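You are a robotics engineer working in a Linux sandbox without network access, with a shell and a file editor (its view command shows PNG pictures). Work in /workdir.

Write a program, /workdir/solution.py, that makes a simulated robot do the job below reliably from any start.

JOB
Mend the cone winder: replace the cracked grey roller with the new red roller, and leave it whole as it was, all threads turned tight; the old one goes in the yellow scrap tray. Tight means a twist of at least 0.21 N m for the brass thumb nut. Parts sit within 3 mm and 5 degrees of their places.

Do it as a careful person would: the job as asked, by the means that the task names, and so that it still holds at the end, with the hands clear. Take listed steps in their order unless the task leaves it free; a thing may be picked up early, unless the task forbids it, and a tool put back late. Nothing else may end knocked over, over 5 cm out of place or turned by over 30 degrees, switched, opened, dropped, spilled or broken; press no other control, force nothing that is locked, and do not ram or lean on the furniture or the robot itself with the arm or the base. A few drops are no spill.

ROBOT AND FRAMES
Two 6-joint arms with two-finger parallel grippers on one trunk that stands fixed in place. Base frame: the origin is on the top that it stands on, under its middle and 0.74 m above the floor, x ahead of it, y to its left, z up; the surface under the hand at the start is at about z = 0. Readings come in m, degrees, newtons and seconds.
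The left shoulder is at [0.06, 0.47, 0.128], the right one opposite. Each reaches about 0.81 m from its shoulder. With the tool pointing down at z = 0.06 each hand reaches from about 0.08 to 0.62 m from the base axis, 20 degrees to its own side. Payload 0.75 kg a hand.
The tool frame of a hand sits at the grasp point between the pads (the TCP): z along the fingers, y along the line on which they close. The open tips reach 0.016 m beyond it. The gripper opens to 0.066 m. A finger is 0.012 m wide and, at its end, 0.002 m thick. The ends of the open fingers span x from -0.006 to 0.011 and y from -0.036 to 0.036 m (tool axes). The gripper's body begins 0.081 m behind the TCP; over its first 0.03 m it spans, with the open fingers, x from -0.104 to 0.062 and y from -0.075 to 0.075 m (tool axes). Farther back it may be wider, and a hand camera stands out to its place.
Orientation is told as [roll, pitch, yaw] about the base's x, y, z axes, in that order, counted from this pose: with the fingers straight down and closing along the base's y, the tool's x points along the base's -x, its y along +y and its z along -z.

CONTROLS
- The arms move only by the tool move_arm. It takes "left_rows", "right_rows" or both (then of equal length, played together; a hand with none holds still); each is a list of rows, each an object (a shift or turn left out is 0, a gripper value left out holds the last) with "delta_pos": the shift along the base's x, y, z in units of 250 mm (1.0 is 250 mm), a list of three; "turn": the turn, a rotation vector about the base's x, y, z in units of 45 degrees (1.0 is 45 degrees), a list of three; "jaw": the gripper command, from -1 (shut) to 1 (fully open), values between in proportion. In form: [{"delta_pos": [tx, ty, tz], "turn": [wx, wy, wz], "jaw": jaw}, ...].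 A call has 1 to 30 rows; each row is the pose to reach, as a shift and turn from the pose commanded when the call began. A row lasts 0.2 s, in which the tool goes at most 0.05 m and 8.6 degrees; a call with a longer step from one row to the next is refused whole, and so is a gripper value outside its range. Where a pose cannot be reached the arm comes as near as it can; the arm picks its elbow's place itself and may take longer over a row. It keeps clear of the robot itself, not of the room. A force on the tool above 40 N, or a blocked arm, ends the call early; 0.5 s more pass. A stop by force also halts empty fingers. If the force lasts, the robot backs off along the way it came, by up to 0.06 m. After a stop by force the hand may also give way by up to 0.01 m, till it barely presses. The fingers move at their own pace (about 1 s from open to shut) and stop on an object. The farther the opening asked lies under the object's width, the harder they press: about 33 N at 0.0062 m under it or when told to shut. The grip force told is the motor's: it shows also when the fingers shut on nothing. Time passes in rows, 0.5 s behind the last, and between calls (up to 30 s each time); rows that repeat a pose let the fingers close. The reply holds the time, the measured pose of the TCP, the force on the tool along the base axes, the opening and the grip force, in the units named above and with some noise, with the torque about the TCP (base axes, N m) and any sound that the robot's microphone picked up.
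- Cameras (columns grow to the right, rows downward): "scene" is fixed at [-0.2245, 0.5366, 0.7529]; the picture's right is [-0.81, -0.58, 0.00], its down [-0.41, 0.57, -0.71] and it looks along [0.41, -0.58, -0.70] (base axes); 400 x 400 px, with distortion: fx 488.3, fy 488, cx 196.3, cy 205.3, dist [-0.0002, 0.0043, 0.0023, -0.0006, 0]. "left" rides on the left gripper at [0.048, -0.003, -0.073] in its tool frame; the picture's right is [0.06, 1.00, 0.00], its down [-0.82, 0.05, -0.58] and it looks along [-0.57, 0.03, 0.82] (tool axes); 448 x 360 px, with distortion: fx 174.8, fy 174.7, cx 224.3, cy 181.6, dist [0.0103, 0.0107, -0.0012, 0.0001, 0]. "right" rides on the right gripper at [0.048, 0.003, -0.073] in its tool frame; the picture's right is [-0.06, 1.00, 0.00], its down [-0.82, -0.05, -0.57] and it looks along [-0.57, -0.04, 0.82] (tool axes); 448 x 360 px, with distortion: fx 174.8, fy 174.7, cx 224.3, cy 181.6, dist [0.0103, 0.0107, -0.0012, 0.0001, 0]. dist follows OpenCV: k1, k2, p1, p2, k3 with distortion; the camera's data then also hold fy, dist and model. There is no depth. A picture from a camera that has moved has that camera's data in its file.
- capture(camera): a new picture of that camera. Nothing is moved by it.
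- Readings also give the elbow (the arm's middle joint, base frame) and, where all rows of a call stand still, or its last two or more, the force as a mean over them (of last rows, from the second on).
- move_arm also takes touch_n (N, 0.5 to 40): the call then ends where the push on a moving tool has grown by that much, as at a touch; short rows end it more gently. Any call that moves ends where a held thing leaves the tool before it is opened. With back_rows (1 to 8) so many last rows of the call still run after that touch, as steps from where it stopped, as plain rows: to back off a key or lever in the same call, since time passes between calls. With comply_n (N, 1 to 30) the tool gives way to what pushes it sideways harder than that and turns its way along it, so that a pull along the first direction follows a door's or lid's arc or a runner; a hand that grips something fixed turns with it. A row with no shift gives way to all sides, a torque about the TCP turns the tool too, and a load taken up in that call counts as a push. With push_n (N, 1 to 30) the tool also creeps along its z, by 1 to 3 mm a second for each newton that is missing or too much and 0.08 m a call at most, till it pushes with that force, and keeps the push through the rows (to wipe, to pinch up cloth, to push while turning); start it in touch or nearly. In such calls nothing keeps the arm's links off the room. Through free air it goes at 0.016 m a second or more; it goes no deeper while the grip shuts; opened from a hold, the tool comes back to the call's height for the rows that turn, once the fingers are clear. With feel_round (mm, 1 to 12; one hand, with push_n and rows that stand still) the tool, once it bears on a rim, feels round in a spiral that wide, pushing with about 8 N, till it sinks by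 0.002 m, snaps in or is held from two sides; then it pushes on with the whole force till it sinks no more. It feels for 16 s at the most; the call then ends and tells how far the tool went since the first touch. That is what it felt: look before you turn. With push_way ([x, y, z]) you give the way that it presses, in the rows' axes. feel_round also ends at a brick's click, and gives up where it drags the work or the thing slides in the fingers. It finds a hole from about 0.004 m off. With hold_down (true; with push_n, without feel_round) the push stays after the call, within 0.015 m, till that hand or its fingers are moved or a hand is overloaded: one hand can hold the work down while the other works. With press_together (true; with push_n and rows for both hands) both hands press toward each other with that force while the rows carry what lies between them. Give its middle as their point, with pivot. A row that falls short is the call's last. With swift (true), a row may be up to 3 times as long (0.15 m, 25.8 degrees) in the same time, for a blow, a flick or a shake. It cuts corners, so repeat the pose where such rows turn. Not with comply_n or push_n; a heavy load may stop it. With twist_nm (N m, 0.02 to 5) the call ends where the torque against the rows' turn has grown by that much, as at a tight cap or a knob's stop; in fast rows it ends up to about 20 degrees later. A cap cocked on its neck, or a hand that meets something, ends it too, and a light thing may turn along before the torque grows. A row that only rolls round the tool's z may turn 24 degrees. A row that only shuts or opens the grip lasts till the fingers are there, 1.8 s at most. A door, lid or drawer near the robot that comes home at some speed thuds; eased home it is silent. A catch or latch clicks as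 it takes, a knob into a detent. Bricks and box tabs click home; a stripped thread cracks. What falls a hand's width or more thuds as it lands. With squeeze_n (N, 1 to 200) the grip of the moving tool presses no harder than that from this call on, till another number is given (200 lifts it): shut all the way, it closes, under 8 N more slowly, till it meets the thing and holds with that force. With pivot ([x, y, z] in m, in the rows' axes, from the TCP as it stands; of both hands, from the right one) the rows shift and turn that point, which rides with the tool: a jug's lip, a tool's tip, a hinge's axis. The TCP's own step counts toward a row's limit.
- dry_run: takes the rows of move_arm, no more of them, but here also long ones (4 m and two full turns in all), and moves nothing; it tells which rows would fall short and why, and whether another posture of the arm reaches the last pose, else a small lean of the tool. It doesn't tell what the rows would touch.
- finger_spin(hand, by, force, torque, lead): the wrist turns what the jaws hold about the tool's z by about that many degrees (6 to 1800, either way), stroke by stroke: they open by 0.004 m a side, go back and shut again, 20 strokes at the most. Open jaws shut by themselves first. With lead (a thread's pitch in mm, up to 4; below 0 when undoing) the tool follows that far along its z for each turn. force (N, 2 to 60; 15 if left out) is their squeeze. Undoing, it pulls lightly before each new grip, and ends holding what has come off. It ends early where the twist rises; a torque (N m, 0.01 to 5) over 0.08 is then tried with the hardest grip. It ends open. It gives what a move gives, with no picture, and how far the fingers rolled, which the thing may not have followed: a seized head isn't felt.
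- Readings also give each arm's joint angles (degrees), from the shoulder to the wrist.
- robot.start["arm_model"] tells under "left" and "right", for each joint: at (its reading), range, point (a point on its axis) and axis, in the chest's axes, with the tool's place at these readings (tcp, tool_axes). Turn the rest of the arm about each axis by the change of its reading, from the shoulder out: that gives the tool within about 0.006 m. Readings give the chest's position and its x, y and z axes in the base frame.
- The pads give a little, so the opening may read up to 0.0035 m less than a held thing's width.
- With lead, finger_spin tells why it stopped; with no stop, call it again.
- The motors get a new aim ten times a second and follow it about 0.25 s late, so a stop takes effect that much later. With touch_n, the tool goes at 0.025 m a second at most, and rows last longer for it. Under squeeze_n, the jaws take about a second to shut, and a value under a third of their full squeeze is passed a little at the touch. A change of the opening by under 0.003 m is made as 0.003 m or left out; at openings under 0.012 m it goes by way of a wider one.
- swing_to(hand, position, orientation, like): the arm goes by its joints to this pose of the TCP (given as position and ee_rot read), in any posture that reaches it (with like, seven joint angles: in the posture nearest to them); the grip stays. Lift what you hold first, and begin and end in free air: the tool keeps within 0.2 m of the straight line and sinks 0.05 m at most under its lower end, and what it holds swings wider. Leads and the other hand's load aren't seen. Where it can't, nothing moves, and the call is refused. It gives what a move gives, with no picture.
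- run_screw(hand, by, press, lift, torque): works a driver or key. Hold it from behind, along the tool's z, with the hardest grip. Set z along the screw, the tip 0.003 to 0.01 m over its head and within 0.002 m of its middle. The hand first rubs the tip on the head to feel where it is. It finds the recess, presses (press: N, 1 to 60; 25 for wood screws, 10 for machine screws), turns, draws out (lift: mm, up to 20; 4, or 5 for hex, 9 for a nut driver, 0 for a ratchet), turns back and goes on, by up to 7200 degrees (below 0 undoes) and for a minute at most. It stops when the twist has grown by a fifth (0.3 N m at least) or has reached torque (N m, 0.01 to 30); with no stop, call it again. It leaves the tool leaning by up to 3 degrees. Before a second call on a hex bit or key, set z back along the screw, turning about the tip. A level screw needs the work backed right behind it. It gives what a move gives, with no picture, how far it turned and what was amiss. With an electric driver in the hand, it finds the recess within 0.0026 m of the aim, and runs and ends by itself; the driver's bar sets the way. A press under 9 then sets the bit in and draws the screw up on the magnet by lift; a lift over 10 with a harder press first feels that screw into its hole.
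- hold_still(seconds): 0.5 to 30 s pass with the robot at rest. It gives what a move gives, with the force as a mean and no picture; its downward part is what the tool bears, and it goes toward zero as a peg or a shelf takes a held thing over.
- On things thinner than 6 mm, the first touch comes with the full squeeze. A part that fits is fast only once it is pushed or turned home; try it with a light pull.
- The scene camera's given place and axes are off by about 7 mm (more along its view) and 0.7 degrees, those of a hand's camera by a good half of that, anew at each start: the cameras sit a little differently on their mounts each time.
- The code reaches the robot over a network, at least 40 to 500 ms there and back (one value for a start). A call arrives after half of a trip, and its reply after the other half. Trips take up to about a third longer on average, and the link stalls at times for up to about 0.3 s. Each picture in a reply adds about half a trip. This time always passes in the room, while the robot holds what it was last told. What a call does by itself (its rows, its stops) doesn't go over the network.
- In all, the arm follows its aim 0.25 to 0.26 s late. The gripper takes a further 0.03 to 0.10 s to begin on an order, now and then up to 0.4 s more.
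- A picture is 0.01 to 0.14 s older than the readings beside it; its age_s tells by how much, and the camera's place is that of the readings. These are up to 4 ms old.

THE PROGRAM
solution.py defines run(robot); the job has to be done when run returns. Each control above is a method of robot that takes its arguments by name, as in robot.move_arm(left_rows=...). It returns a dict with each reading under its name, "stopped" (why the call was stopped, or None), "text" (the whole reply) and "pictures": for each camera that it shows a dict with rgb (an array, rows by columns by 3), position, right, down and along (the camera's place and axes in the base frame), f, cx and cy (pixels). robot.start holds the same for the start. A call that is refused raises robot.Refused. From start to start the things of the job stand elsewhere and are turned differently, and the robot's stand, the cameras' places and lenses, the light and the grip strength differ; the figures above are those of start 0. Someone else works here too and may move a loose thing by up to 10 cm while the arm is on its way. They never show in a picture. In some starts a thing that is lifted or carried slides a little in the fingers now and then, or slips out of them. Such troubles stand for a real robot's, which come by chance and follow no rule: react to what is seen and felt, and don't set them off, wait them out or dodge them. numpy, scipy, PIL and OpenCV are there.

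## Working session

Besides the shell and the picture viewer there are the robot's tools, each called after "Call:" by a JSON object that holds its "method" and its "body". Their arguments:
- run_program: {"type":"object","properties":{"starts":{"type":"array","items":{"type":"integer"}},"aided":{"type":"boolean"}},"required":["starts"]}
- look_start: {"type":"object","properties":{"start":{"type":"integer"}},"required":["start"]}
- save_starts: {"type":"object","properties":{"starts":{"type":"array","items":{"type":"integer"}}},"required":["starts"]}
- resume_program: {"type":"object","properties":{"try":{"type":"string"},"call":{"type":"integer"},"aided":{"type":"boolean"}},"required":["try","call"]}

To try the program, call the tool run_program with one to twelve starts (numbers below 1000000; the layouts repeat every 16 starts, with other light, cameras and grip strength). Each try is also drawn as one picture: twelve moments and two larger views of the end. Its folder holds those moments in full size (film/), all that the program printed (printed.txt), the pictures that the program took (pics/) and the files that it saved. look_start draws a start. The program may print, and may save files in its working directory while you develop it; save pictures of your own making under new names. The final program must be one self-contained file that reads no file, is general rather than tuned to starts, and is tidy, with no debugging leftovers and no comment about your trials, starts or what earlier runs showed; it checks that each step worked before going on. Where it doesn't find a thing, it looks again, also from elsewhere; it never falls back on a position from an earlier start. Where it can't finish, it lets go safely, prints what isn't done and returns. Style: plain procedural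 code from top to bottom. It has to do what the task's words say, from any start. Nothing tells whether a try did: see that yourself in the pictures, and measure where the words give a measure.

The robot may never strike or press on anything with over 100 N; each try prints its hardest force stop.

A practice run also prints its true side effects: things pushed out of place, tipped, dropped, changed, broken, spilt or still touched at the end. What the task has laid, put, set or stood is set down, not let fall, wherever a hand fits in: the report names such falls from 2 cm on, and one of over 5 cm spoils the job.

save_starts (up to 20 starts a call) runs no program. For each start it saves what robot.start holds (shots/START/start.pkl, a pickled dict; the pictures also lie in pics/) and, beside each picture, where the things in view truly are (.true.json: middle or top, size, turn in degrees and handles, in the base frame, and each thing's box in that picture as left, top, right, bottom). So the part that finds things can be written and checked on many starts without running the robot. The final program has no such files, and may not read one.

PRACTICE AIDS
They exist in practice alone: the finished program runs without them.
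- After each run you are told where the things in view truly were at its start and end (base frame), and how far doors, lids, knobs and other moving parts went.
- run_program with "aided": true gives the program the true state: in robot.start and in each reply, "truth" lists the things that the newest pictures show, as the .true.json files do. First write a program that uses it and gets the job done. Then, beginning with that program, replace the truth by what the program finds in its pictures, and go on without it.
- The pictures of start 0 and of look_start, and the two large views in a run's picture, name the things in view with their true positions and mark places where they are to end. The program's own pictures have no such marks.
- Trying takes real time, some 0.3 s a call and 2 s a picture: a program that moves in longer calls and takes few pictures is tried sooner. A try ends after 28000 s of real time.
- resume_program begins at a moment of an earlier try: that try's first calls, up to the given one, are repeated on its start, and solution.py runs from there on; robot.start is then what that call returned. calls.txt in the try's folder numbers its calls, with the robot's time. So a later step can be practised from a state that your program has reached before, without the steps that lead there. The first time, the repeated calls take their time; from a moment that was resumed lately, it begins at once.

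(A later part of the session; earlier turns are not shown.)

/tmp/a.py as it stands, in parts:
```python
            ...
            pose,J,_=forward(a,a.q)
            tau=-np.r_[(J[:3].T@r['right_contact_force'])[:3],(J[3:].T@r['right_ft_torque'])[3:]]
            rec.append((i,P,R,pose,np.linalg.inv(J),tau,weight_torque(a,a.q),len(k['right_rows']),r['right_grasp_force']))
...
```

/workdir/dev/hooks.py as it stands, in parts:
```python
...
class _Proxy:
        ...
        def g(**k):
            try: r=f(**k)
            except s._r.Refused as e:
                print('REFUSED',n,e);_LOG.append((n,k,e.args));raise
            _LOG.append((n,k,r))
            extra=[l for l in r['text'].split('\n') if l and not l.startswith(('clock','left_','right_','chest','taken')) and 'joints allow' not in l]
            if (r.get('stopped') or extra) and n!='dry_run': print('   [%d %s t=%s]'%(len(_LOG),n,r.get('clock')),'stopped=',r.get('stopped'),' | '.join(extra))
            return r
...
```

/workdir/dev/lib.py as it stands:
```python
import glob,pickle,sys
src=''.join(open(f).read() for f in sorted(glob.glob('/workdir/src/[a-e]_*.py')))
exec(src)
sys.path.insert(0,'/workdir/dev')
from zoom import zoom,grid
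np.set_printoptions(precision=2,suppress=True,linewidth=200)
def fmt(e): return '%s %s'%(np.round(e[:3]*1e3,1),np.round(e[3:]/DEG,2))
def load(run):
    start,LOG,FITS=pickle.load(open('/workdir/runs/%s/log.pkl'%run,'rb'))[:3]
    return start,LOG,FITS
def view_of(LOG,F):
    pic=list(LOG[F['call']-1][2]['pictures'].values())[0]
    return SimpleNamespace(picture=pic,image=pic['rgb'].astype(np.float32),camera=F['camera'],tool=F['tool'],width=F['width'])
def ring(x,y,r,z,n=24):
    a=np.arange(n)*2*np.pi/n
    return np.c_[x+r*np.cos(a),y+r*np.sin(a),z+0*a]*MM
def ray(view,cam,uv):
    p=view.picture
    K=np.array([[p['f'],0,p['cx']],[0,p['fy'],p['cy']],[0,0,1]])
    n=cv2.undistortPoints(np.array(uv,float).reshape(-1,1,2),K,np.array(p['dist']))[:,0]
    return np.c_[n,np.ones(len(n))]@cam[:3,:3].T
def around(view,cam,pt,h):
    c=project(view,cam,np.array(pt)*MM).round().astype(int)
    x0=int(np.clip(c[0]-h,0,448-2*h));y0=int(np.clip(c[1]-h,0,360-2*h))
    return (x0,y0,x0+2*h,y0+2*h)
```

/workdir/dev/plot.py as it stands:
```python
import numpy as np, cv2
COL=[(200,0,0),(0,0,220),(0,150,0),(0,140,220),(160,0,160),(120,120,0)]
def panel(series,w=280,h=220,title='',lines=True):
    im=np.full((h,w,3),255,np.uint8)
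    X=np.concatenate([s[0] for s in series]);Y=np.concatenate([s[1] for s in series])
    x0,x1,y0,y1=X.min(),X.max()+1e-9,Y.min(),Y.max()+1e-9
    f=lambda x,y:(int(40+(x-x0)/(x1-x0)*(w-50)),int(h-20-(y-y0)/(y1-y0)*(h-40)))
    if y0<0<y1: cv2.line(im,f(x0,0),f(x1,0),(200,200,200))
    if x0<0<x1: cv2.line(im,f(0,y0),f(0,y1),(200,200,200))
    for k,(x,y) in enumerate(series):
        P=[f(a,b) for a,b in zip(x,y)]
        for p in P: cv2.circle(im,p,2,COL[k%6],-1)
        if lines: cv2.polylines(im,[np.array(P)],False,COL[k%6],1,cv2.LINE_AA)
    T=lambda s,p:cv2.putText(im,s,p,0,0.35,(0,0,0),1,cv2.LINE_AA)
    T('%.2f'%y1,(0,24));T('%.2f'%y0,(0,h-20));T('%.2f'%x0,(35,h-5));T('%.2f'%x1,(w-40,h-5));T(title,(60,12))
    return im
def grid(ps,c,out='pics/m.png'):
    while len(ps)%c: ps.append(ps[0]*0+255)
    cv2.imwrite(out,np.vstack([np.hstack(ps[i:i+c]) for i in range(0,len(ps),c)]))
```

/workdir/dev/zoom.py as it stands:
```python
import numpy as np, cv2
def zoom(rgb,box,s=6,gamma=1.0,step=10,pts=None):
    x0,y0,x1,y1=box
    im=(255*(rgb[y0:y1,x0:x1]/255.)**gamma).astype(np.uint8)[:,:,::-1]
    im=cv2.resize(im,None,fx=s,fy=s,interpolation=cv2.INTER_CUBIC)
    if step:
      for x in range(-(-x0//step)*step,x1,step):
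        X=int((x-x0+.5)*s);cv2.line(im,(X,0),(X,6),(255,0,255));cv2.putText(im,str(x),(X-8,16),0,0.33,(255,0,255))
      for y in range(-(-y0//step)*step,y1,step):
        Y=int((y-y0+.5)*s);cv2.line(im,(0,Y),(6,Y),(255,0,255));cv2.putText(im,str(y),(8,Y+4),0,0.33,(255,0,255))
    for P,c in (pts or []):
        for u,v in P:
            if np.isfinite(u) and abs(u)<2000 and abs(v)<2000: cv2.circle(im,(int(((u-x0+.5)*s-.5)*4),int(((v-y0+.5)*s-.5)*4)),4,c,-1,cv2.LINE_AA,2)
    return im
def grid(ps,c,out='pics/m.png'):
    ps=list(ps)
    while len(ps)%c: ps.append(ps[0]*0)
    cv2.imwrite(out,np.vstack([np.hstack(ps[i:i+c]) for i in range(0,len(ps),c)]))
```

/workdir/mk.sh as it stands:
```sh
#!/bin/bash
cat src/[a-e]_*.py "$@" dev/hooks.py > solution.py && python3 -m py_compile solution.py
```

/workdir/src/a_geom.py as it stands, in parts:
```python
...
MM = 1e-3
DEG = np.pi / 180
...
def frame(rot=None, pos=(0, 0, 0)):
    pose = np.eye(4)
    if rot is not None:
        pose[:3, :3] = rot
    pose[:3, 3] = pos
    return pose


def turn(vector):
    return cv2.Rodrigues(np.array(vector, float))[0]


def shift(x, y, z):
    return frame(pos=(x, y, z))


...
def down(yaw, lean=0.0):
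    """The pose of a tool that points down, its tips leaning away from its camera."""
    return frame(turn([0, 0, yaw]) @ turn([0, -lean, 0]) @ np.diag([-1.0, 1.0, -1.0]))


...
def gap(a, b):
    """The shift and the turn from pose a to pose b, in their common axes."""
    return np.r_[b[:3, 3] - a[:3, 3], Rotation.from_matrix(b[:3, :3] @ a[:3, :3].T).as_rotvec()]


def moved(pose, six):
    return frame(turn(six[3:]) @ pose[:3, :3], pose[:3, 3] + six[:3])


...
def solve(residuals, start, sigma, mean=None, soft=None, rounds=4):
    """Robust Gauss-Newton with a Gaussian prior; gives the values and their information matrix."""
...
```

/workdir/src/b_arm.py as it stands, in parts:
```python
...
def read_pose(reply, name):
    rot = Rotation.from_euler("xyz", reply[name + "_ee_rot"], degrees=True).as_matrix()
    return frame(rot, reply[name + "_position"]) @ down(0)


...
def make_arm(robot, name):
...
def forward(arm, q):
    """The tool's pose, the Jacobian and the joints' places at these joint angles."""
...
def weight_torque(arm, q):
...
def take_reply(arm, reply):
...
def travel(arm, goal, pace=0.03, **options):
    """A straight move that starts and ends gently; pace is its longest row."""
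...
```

View /workdir/pics/m.png

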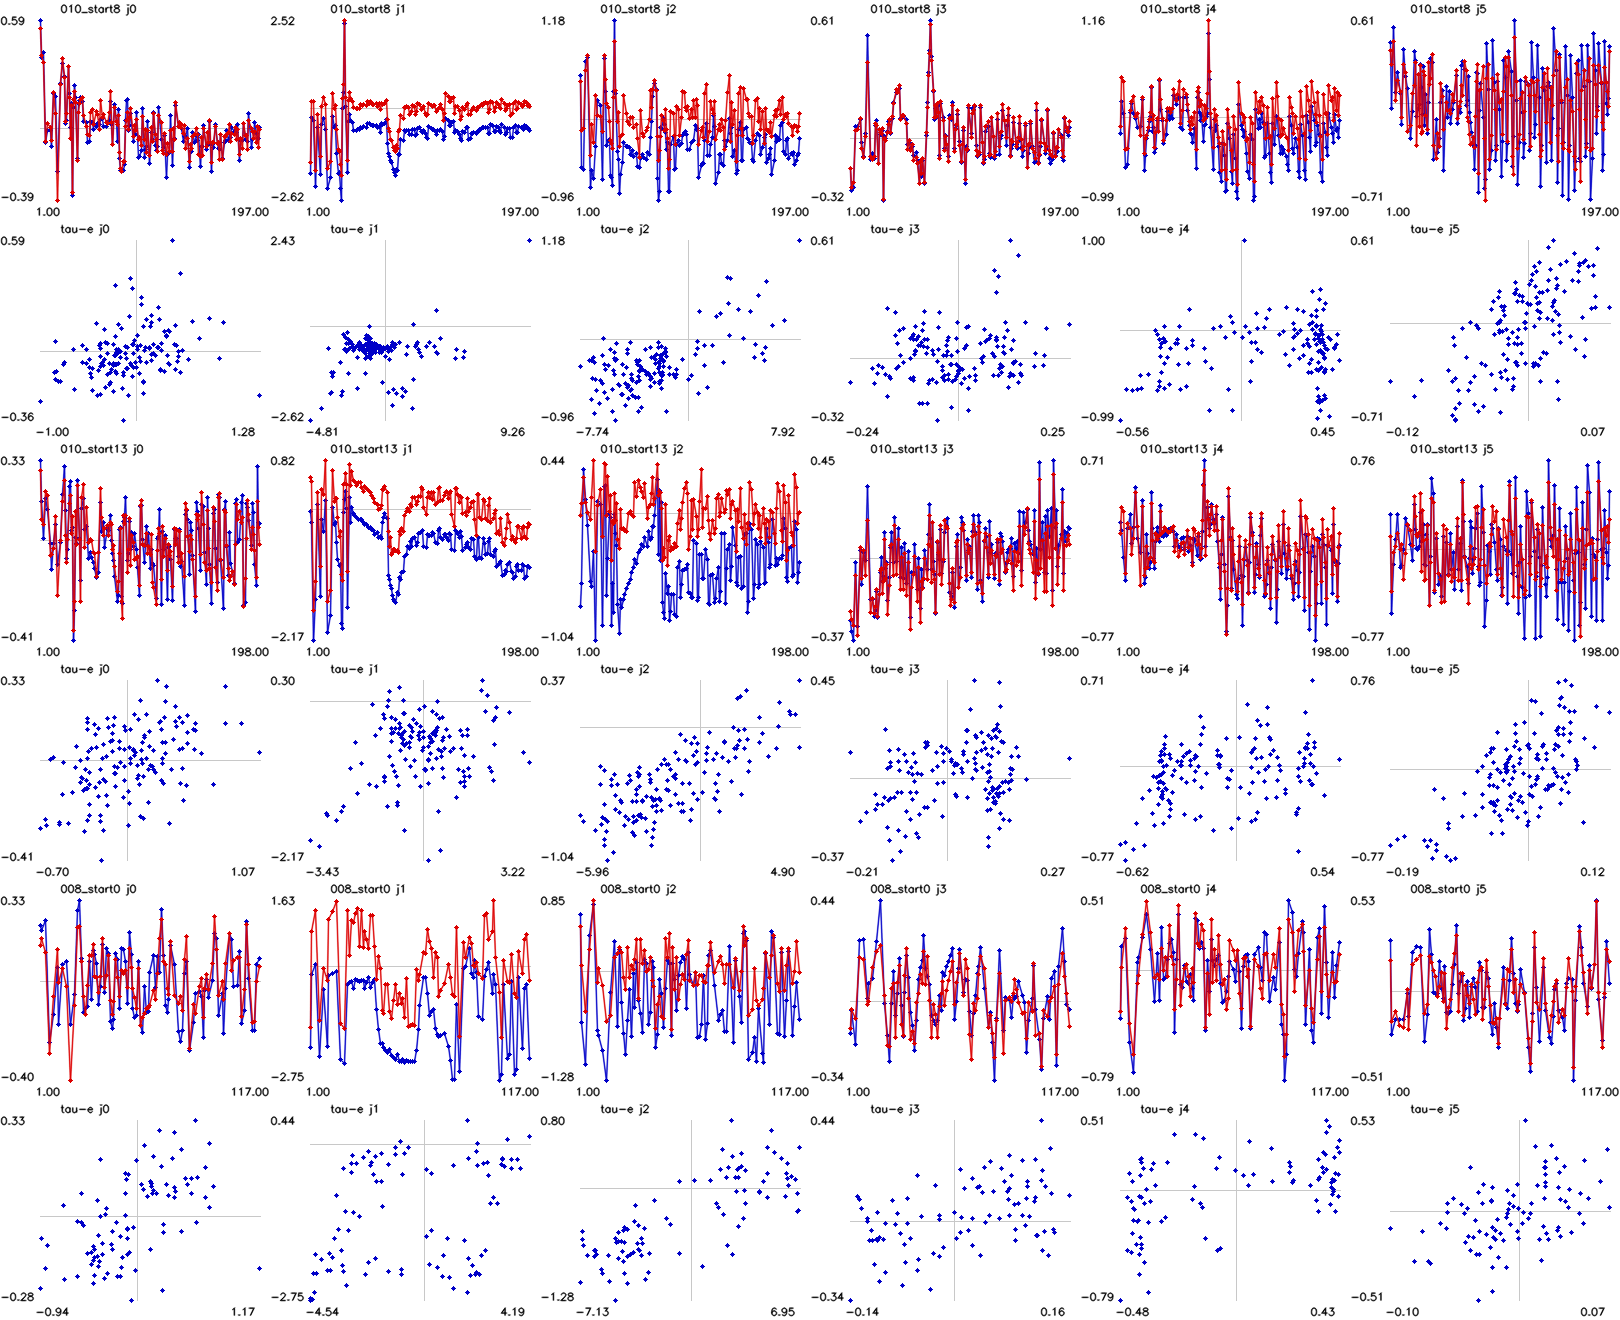

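```bash
cd /workdir && python3 - <<'E'
s=open('/tmp/a.py').read()
s=s.replace("""tau=-np.r_[(J[:3].T@r['right_contact_force'])[:3],(J[3:].T@r['right_ft_torque'])[3:]]""","""tw=-(J[3:].T@r['right_ft_torque'])[3:];Jv=J[:3];tau=np.r_[np.linalg.solve(Jv[:,:3],-Jv@Jv.T@r['right_contact_force']-Jv[:,3:]@tw),tw]""")
open('/tmp/a.py','w').write(s)
E
python3 /tmp/a.py
```

```text
010_start8 [-1.6 -1.7  8.8] [ 0.92 -0.65 -0.06] [0.11 0.18 0.03 0.16 0.25 5.9 ] [-0.   -0.09 -0.05 -0.65  2.55  0.01] start rot [-0.6, 0.4, 0.1] rms [0.13 0.41 0.26 0.13 0.29 0.25]
010_start13 [-0.1 -1.1  4.2] [ 0.24 -0.7  -0.09] [0.14 0.32 0.06 0.32 0.22 3.7 ] [ 0.   -0.13 -0.1  -0.64  2.04 -0.  ] start rot [-0.1, 0.3, 0.3] rms [0.13 0.31 0.19 0.13 0.23 0.25]
008_start0 [-0.7 -1.5  8.1] [ 0.94 -0.56 -0.08] [0.17 0.37 0.05 0.74 0.37 2.32] [ 0.   -0.14 -0.08 -0.54 -0.5   0.  ] start rot [-0.6, 0.4, 0.1] rms [0.12 0.53 0.31 0.13 0.23 0.17]
```

View /workdir/pics/m.png

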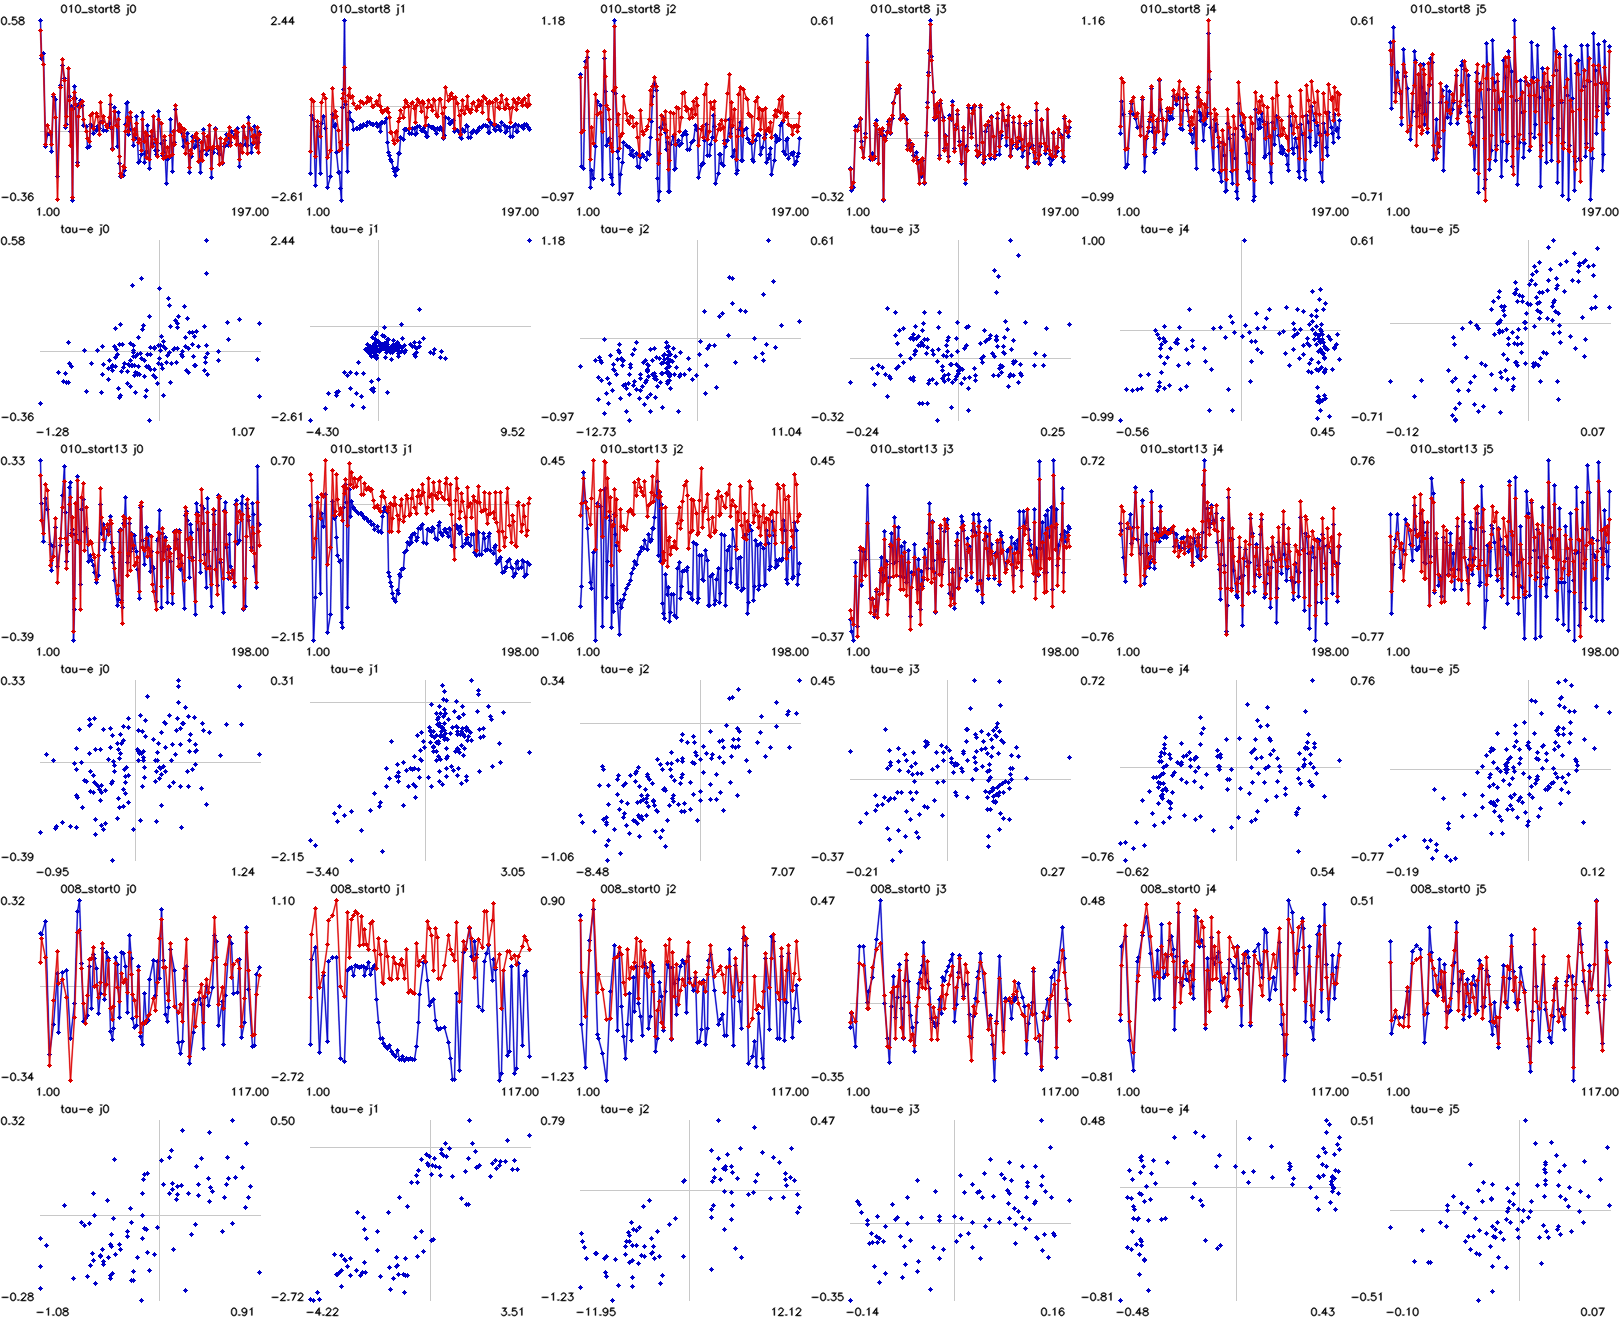

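```bash
cd /workdir && cat > dev/x4.py <<'E'

def run(robot):
    left, arm = make_arm(robot, "left"), make_arm(robot, "right")
    travel(left, shift(0.25, 0.33, 0.28) @ down(-30 * DEG))
    travel(arm, shift(0.2, -0.2, 0.26) @ down(0))
    travel(arm, shift(0.18, -0.05, 0.18) @ down(0))
    def test(name, rows, n=16):
        Q = []; P = []
        for k in range(n):
            take_reply(arm, robot.move_arm(right_rows=[{'delta_pos': list(np.array(r[:3]) * MM / 0.25), 'turn': list(np.array(r[3:]) / 45)} for r in rows]))
            Q.append(arm.q / DEG); P.append(gap(down(0), arm.pose) / np.r_[[MM] * 3, [DEG] * 3])
        print(name.ljust(22), 'q', np.diff(Q, axis=0)[1:].std(0) / 1.41, 'p', np.diff(P, axis=0)[1:].std(0) / 1.41, 'mean', np.mean(P[1:], 0))
    Z = [0] * 6
    test('zero', [Z], 8)
    test('tiny 0.01', [[0.01, 0, 0, 0, 0, 0], Z])
    test('tiny 0.1', [[0.1, 0, 0, 0, 0, 0], Z])
    test('tiny 0.5', [[0.5, 0, 0, 0, 0, 0], Z])
    test('2 mm', [[2, 0, 0, 0, 0, 0], Z])
    test('2 mm + hold', [[2, 0, 0, 0, 0, 0], Z, Z, Z])
    test('2 mm + tiny', [[2, 0, 0, 0, 0, 0], [0.02, 0, 0, 0, 0, 0], [0.01, 0, 0, 0, 0, 0], Z])
    test('roll 8', [[0, 0, 0, 0, 0, 8], Z])
    test('roll 8 + hold', [[0, 0, 0, 0, 0, 8], Z, Z, Z])
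    test('roll 8 + tiny', [[0, 0, 0, 0, 0, 8], [0, 0, 0, 0, 0, 0.02], [0, 0, 0, 0, 0, 0.01], Z])
    test('z 20', [[0, 0, 20, 0, 0, 0], Z])
    test('z 20 + hold', [[0, 0, 20, 0, 0, 0], Z, Z, Z])
    test('z 20 slow', [[0, 0, z, 0, 0, 0] for z in (10, 20, 20, 16, 12, 9, 6, 4, 2.5, 1.5, 0.8, 0.4, 0.1, 0)])
E
./mk.sh dev/common.py dev/x4.py
```

```text
(no output)
```

Call:
{"method": "run_program", "body": {"starts": [8,13]}}

```text
start 8: the program ran to its end; ended at 283 s after 203 calls; force stops 0; side effects: none; picture: runs/011_start8/film.png
truly, at the start (base frame, m): blue winder base middle [0.166, 0.008, 0.052], turned -92.0 degrees; crank wheel middle [0.168, 0.053, 0.043], turned -92.0 degrees; new red roller middle [0.114, -0.26, 0.03], turned -107.0 degrees; bridge bar middle [0.165, -0.02, 0.044], turned -92.0 degrees; cream winding core middle [0.165, -0.02, 0.099], turned -92.0 degrees; brass thumb nut middle [0.118, -0.018, 0.055], turned -92.0 degrees; brass thumb nut middle [0.212, -0.022, 0.055], turned -92.0 degrees; cracked grey roller middle [0.165, -0.02, 0.042], turned -92.0 degrees; scrap top [0.195, 0.311, 0.004], turned -78.0 degrees; cone winder leaflet middle [0.418, -0.001, 0.133], turned -92.0 degrees; yellow scrap tray middle [0.195, 0.311, 0.013], turned -78.0 degrees; spares board middle [0.114, -0.26, 0.003], turned -107.0 degrees
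truly, at the end (base frame, m): blue winder base middle [0.166, 0.008, 0.052], turned -92.0 degrees; crank wheel middle [0.168, 0.053, 0.043], turned -92.0 degrees; new red roller middle [0.114, -0.26, 0.03], turned -107.0 degrees; bridge bar middle [0.165, -0.02, 0.044], turned -92.0 degrees; cream winding core middle [0.165, -0.02, 0.099], turned -92.0 degrees; brass thumb nut middle [0.118, -0.018, 0.055], turned -92.0 degrees; brass thumb nut middle [0.212, -0.022, 0.055], turned -92.0 degrees; cracked grey roller middle [0.165, -0.02, 0.042], turned -92.0 degrees; scrap top [0.195, 0.311, 0.004], turned -78.0 degrees; cone winder leaflet middle [0.418, -0.001, 0.133], turned -92.0 degrees; yellow scrap tray middle [0.195, 0.311, 0.013], turned -78.0 degrees; spares board middle [0.114, -0.26, 0.003], turned -107.0 degrees; blue towel middle [0.29, 0.566, 0.026], its own corners [[0.234, 0.48, 0.009], [0.267, 0.535, 0.001], [0.325, 0.65, 0.001], [0.23, 0.53, 0.014]], 16% lying open
zero                   q [0.   0.02 0.03 0.01 0.04 0.  ] p [0.03 0.03 0.06 0.03 0.   0.  ] mean [175.7  -49.11 177.9   -0.05  -0.25   0.2 ]
tiny 0.01              q [0.   0.01 0.02 0.   0.02 0.  ] p [0.02 0.04 0.09 0.   0.   0.  ] mean [175.96 -48.03 177.99   0.07  -0.25   0.2 ]
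tiny 0.1               q [0.01 0.01 0.02 0.02 0.02 0.01] p [0.09 0.04 0.06 0.   0.02 0.  ] mean [177.07 -47.88 177.53   0.07  -0.25   0.2 ]
tiny 0.5               q [0.   0.01 0.02 0.   0.02 0.  ] p [0.02 0.04 0.05 0.02 0.   0.  ] mean [177.58 -47.65 177.06   0.05  -0.15   0.2 ]
2 mm                   q [0.02 0.01 0.03 0.   0.02 0.02] p [0.16 0.09 0.06 0.   0.   0.  ] mean [178.09 -47.82 176.65  -0.03  -0.15   0.2 ]
2 mm + hold            q [0.03 0.01 0.03 0.   0.02 0.03] p [0.19 0.07 0.07 0.   0.   0.  ] mean [177.96 -47.82 176.27  -0.03  -0.15   0.2 ]
2 mm + tiny            q [0.01 0.02 0.03 0.01 0.03 0.03] p [0.05 0.06 0.05 0.03 0.   0.03] mean [178.08 -47.84 176.14  -0.12  -0.15   0.21]
roll 8                 q [0.05 0.03 0.05 0.06 0.1  0.17] p [0.44 0.3  0.04 0.08 0.08 0.15] mean [177.13 -47.31 176.12  -0.13  -0.3    0.52]
roll 8 + hold          q [0.02 0.02 0.04 0.07 0.05 0.12] p [0.22 0.17 0.09 0.04 0.07 0.11] mean [177.29 -47.35 176.14  -0.2   -0.24   0.37]
roll 8 + tiny          q [0.02 0.02 0.04 0.06 0.09 0.15] p [0.12 0.32 0.2  0.08 0.05 0.15] mean [177.24 -47.19 176.24  -0.19  -0.24   0.29]
z 20                   q [0.03 0.01 0.42 0.03 0.24 0.02] p [0.31 0.81 2.17 0.19 0.07 0.04] mean [177.35 -46.33 179.61  -0.01  -0.17   0.26]
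z 20 + hold            q [0.03 0.03 0.28 0.03 0.17 0.03] p [0.27 0.57 1.34 0.13 0.05 0.03] mean [177.43 -46.52 177.68  -0.01  -0.22   0.29]
z 20 slow              q [0.03 0.03 0.15 0.02 0.11 0.03] p [0.2  0.35 0.66 0.08 0.   0.  ] mean [177.73 -46.66 177.86  -0.01  -0.25   0.3 ]
cpu 0.5 calls 203 pics 0

start 13: the program ran to its end; ended at 275 s after 203 calls; force stops 0; side effects: none; picture: runs/011_start13/film.png
truly, at the start (base frame, m): blue winder base middle [0.184, -0.122, 0.052], turned -89.0 degrees; crank wheel middle [0.183, -0.077, 0.043], turned -89.0 degrees; new red roller middle [0.161, -0.335, 0.03], turned -55.0 degrees; bridge bar middle [0.184, -0.149, 0.044], turned -89.0 degrees; cream winding core middle [0.184, -0.149, 0.099], turned -89.0 degrees; brass thumb nut middle [0.137, -0.15, 0.055], turned -89.0 degrees; brass thumb nut middle [0.231, -0.148, 0.055], turned -89.0 degrees; cracked grey roller middle [0.184, -0.149, 0.042], turned -89.0 degrees; scrap top [0.104, 0.218, 0.004], turned -130.0 degrees; blue towel middle [0.29, 0.466, 0.026], its own corners [[0.234, 0.38, 0.009], [0.267, 0.435, 0.001], [0.325, 0.55, 0.001], [0.23, 0.43, 0.014]], 16% lying open; spares board middle [0.161, -0.335, 0.003], turned -55.0 degrees; cone winder leaflet middle [0.417, -0.056, 0.133], turned -94.0 degrees
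truly, at the end (base frame, m): blue winder base middle [0.184, -0.122, 0.052], turned -89.0 degrees; crank wheel middle [0.183, -0.077, 0.043], turned -89.0 degrees; new red roller middle [0.161, -0.335, 0.03], turned -55.0 degrees; bridge bar middle [0.184, -0.149, 0.044], turned -89.0 degrees; cream winding core middle [0.184, -0.149, 0.099], turned -89.0 degrees; brass thumb nut middle [0.137, -0.15, 0.055], turned -89.0 degrees; brass thumb nut middle [0.231, -0.148, 0.055], turned -89.0 degrees; cracked grey roller middle [0.184, -0.149, 0.042], turned -89.0 degrees; scrap top [0.104, 0.218, 0.004], turned -130.0 degrees; cone winder leaflet middle [0.417, -0.056, 0.133], turned -94.0 degrees; blue towel middle [0.29, 0.466, 0.026], its own corners [[0.234, 0.38, 0.009], [0.267, 0.435, 0.001], [0.325, 0.55, 0.001], [0.23, 0.43, 0.014]], 16% lying open; yellow scrap tray middle [0.104, 0.218, 0.013], turned -130.0 degrees; spares board middle [0.161, -0.335, 0.003], turned -55.0 degrees
zero                   q [0.   0.02 0.03 0.01 0.04 0.  ] p [0.03 0.04 0.03 0.03 0.   0.  ] mean [180.83 -47.38 178.19  -0.17  -0.35  -0.1 ]
tiny 0.01              q [0.01 0.01 0.02 0.02 0.02 0.02] p [0.03 0.04 0.03 0.02 0.02 0.02] mean [180.83 -46.82 177.61  -0.21  -0.43  -0.06]
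tiny 0.1               q [0.01 0.02 0.05 0.01 0.05 0.01] p [0.06 0.16 0.19 0.05 0.02 0.  ] mean [179.21 -46.67 175.02  -0.37  -0.37  -0.1 ]
tiny 0.5               q [0.   0.02 0.03 0.01 0.04 0.01] p [0.04 0.07 0.06 0.04 0.   0.  ] mean [179.25 -46.74 174.46  -0.4   -0.45  -0.1 ]
2 mm                   q [0.01 0.02 0.04 0.02 0.05 0.02] p [0.08 0.05 0.07 0.03 0.03 0.02] mean [179.41 -47.04 174.18  -0.44  -0.43  -0.14]
2 mm + hold            q [0.02 0.02 0.04 0.01 0.04 0.03] p [0.16 0.06 0.09 0.03 0.   0.02] mean [179.9  -46.94 174.45  -0.42  -0.45  -0.18]
2 mm + tiny            q [0.01 0.02 0.04 0.01 0.05 0.03] p [0.1  0.07 0.08 0.04 0.   0.03] mean [180.01 -46.87 174.16  -0.4   -0.45  -0.16]
roll 8                 q [0.01 0.02 0.03 0.05 0.07 0.13] p [0.13 0.18 0.09 0.06 0.05 0.13] mean [178.97 -47.02 174.61  -0.55  -0.11   0.39]
roll 8 + hold          q [0.01 0.02 0.02 0.05 0.03 0.11] p [0.1  0.04 0.05 0.02 0.05 0.11] mean [179.1  -46.59 174.97  -0.51  -0.13   0.29]
roll 8 + tiny          q [0.02 0.02 0.06 0.06 0.11 0.12] p [0.27 0.37 0.21 0.1  0.07 0.12] mean [179.33 -46.48 174.42  -0.5   -0.16   0.25]
z 20                   q [0.08 0.03 0.3  0.03 0.16 0.07] p [0.57 0.7  1.45 0.15 0.05 0.03] mean [179.08 -46.51 175.95  -0.54  -0.2    0.23]
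z 20 + hold            q [0.04 0.04 0.34 0.04 0.15 0.05] p [0.45 0.89 1.82 0.23 0.06 0.03] mean [178.81 -46.49 175.83  -0.49  -0.19   0.19]
z 20 slow              q [0.03 0.04 0.12 0.03 0.11 0.04] p [0.23 0.19 0.84 0.08 0.04 0.02] mean [179.46 -46.64 175.77  -0.35  -0.17   0.13]
cpu 0.5 calls 203 pics 0
```

```bash
cd /workdir && cat > /tmp/a.py <<'E'
exec(open('/workdir/dev/lib.py').read())
from plot import panel,grid as pgrid
from scipy.optimize import least_squares
ps=[]
for run in ['008_start0','008_start8','008_start13','010_start8','010_start13']:
    s,LOG,F=load(run)
    a=make_arm(SimpleNamespace(start=s),'right')
    R=np.eye(3);P=np.zeros(3);rec=[]
    for i,(n,k,r) in enumerate(LOG):
        if n=='move_arm' and 'right_rows' in k:
            q0=a.q;take_reply(a,r)
            row=k['right_rows'][-1]
            P=P+np.array(row.get('delta_pos',[0,0,0]))*.25;R=turn(np.array(row.get('turn',[0,0,0]))*45*DEG)@R
            pose,J,_=forward(a,a.q)
            if run.startswith('010') and i>78: continue
            rec.append((i,P,R,pose,np.linalg.inv(J),(a.q-q0)/DEG,weight_torque(a,a.q),len(k['right_rows']),r['right_contact_force'][2]))
    p0=read_pose(s,'right')
    def E(x):
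        c0=moved(p0,x[:6])
        return np.array([Ji@gap(pose,frame(R@c0[:3,:3],P+c0[:3,3])) for i,P,R,pose,Ji,dq,g,n,gf in rec])/DEG
    dq=np.array([r[5] for r in rec]);g=np.array([r[6] for r in rec]);fz=np.array([r[8] for r in rec])
    use=(np.abs(dq)>0.25)&(fz<12)[:,None]
    def res(x): return ((E(x)-np.sign(dq)*(x[6:12]+x[18:24]*np.abs(g))-g*x[12:18])*use).ravel()
    o=least_squares(lambda x:np.r_[res(x),x[12:18]*1,x[18:]*1],np.zeros(24),loss='soft_l1',f_scale=0.15)
    x=o.x;print(run,fmt(x[:6]),'band',x[6:12],'per load',x[19:21],'sag',x[13:15],'rms',np.sqrt((res(x).reshape(-1,6)**2).sum(0)/use.sum(0)))
    e=E(x)-g*x[12:18]
    ps+=[panel([(np.arcsinh(dq[:,j]*5),e[:,j])],title='%s j%d'%(run,j),lines=False,w=240) for j in range(6)]
    ps+=[panel([(g[use[:,1],1],E(x)[use[:,1],1])],title='g-e j1',lines=False,w=240)]
pgrid(ps,7)
E
python3 /tmp/a.py
```

```text
008_start0 [-0.9 -1.2  7.9] [ 0.96 -0.59 -0.07] band [0.16 0.17 0.88 0.08 0.1  0.12] per load [ 0.12 -0.14] sag [-0.18 -0.09] rms [0.1  0.28 0.3  0.15 0.22 0.16]
008_start8 [-0.8 -0.8  9.1] [ 1.   -0.75  0.01] band [0.17 0.57 0.79 0.1  0.15 0.15] per load [ 0.07 -0.1 ] sag [-0.17 -0.12] rms [0.15 0.27 0.28 0.16 0.19 0.16]
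008_start13 [0.2 0.1 4.1] [ 0.3  -0.81 -0.02] band [0.06 0.43 0.34 0.09 0.2  0.16] per load [0.12 0.01] sag [-0.17 -0.13] rms [0.16 0.27 0.2  0.15 0.23 0.19]
010_start8 [-0.7 -0.6  9.1] [ 1.03 -0.72 -0.07] band [0.15 0.76 1.21 0.06 0.15 0.21] per load [ 0.03 -0.19] sag [-0.16 -0.13] rms [0.15 0.33 0.31 0.15 0.22 0.14]
010_start13 [ 0.1 -0.2  3.9] [ 0.34 -0.75 -0.03] band [ 0.05  0.56 -0.29  0.    0.13  0.17] per load [0.08 0.17] sag [-0.18 -0.11] rms [0.14 0.3  0.22 0.13 0.14 0.23]
```

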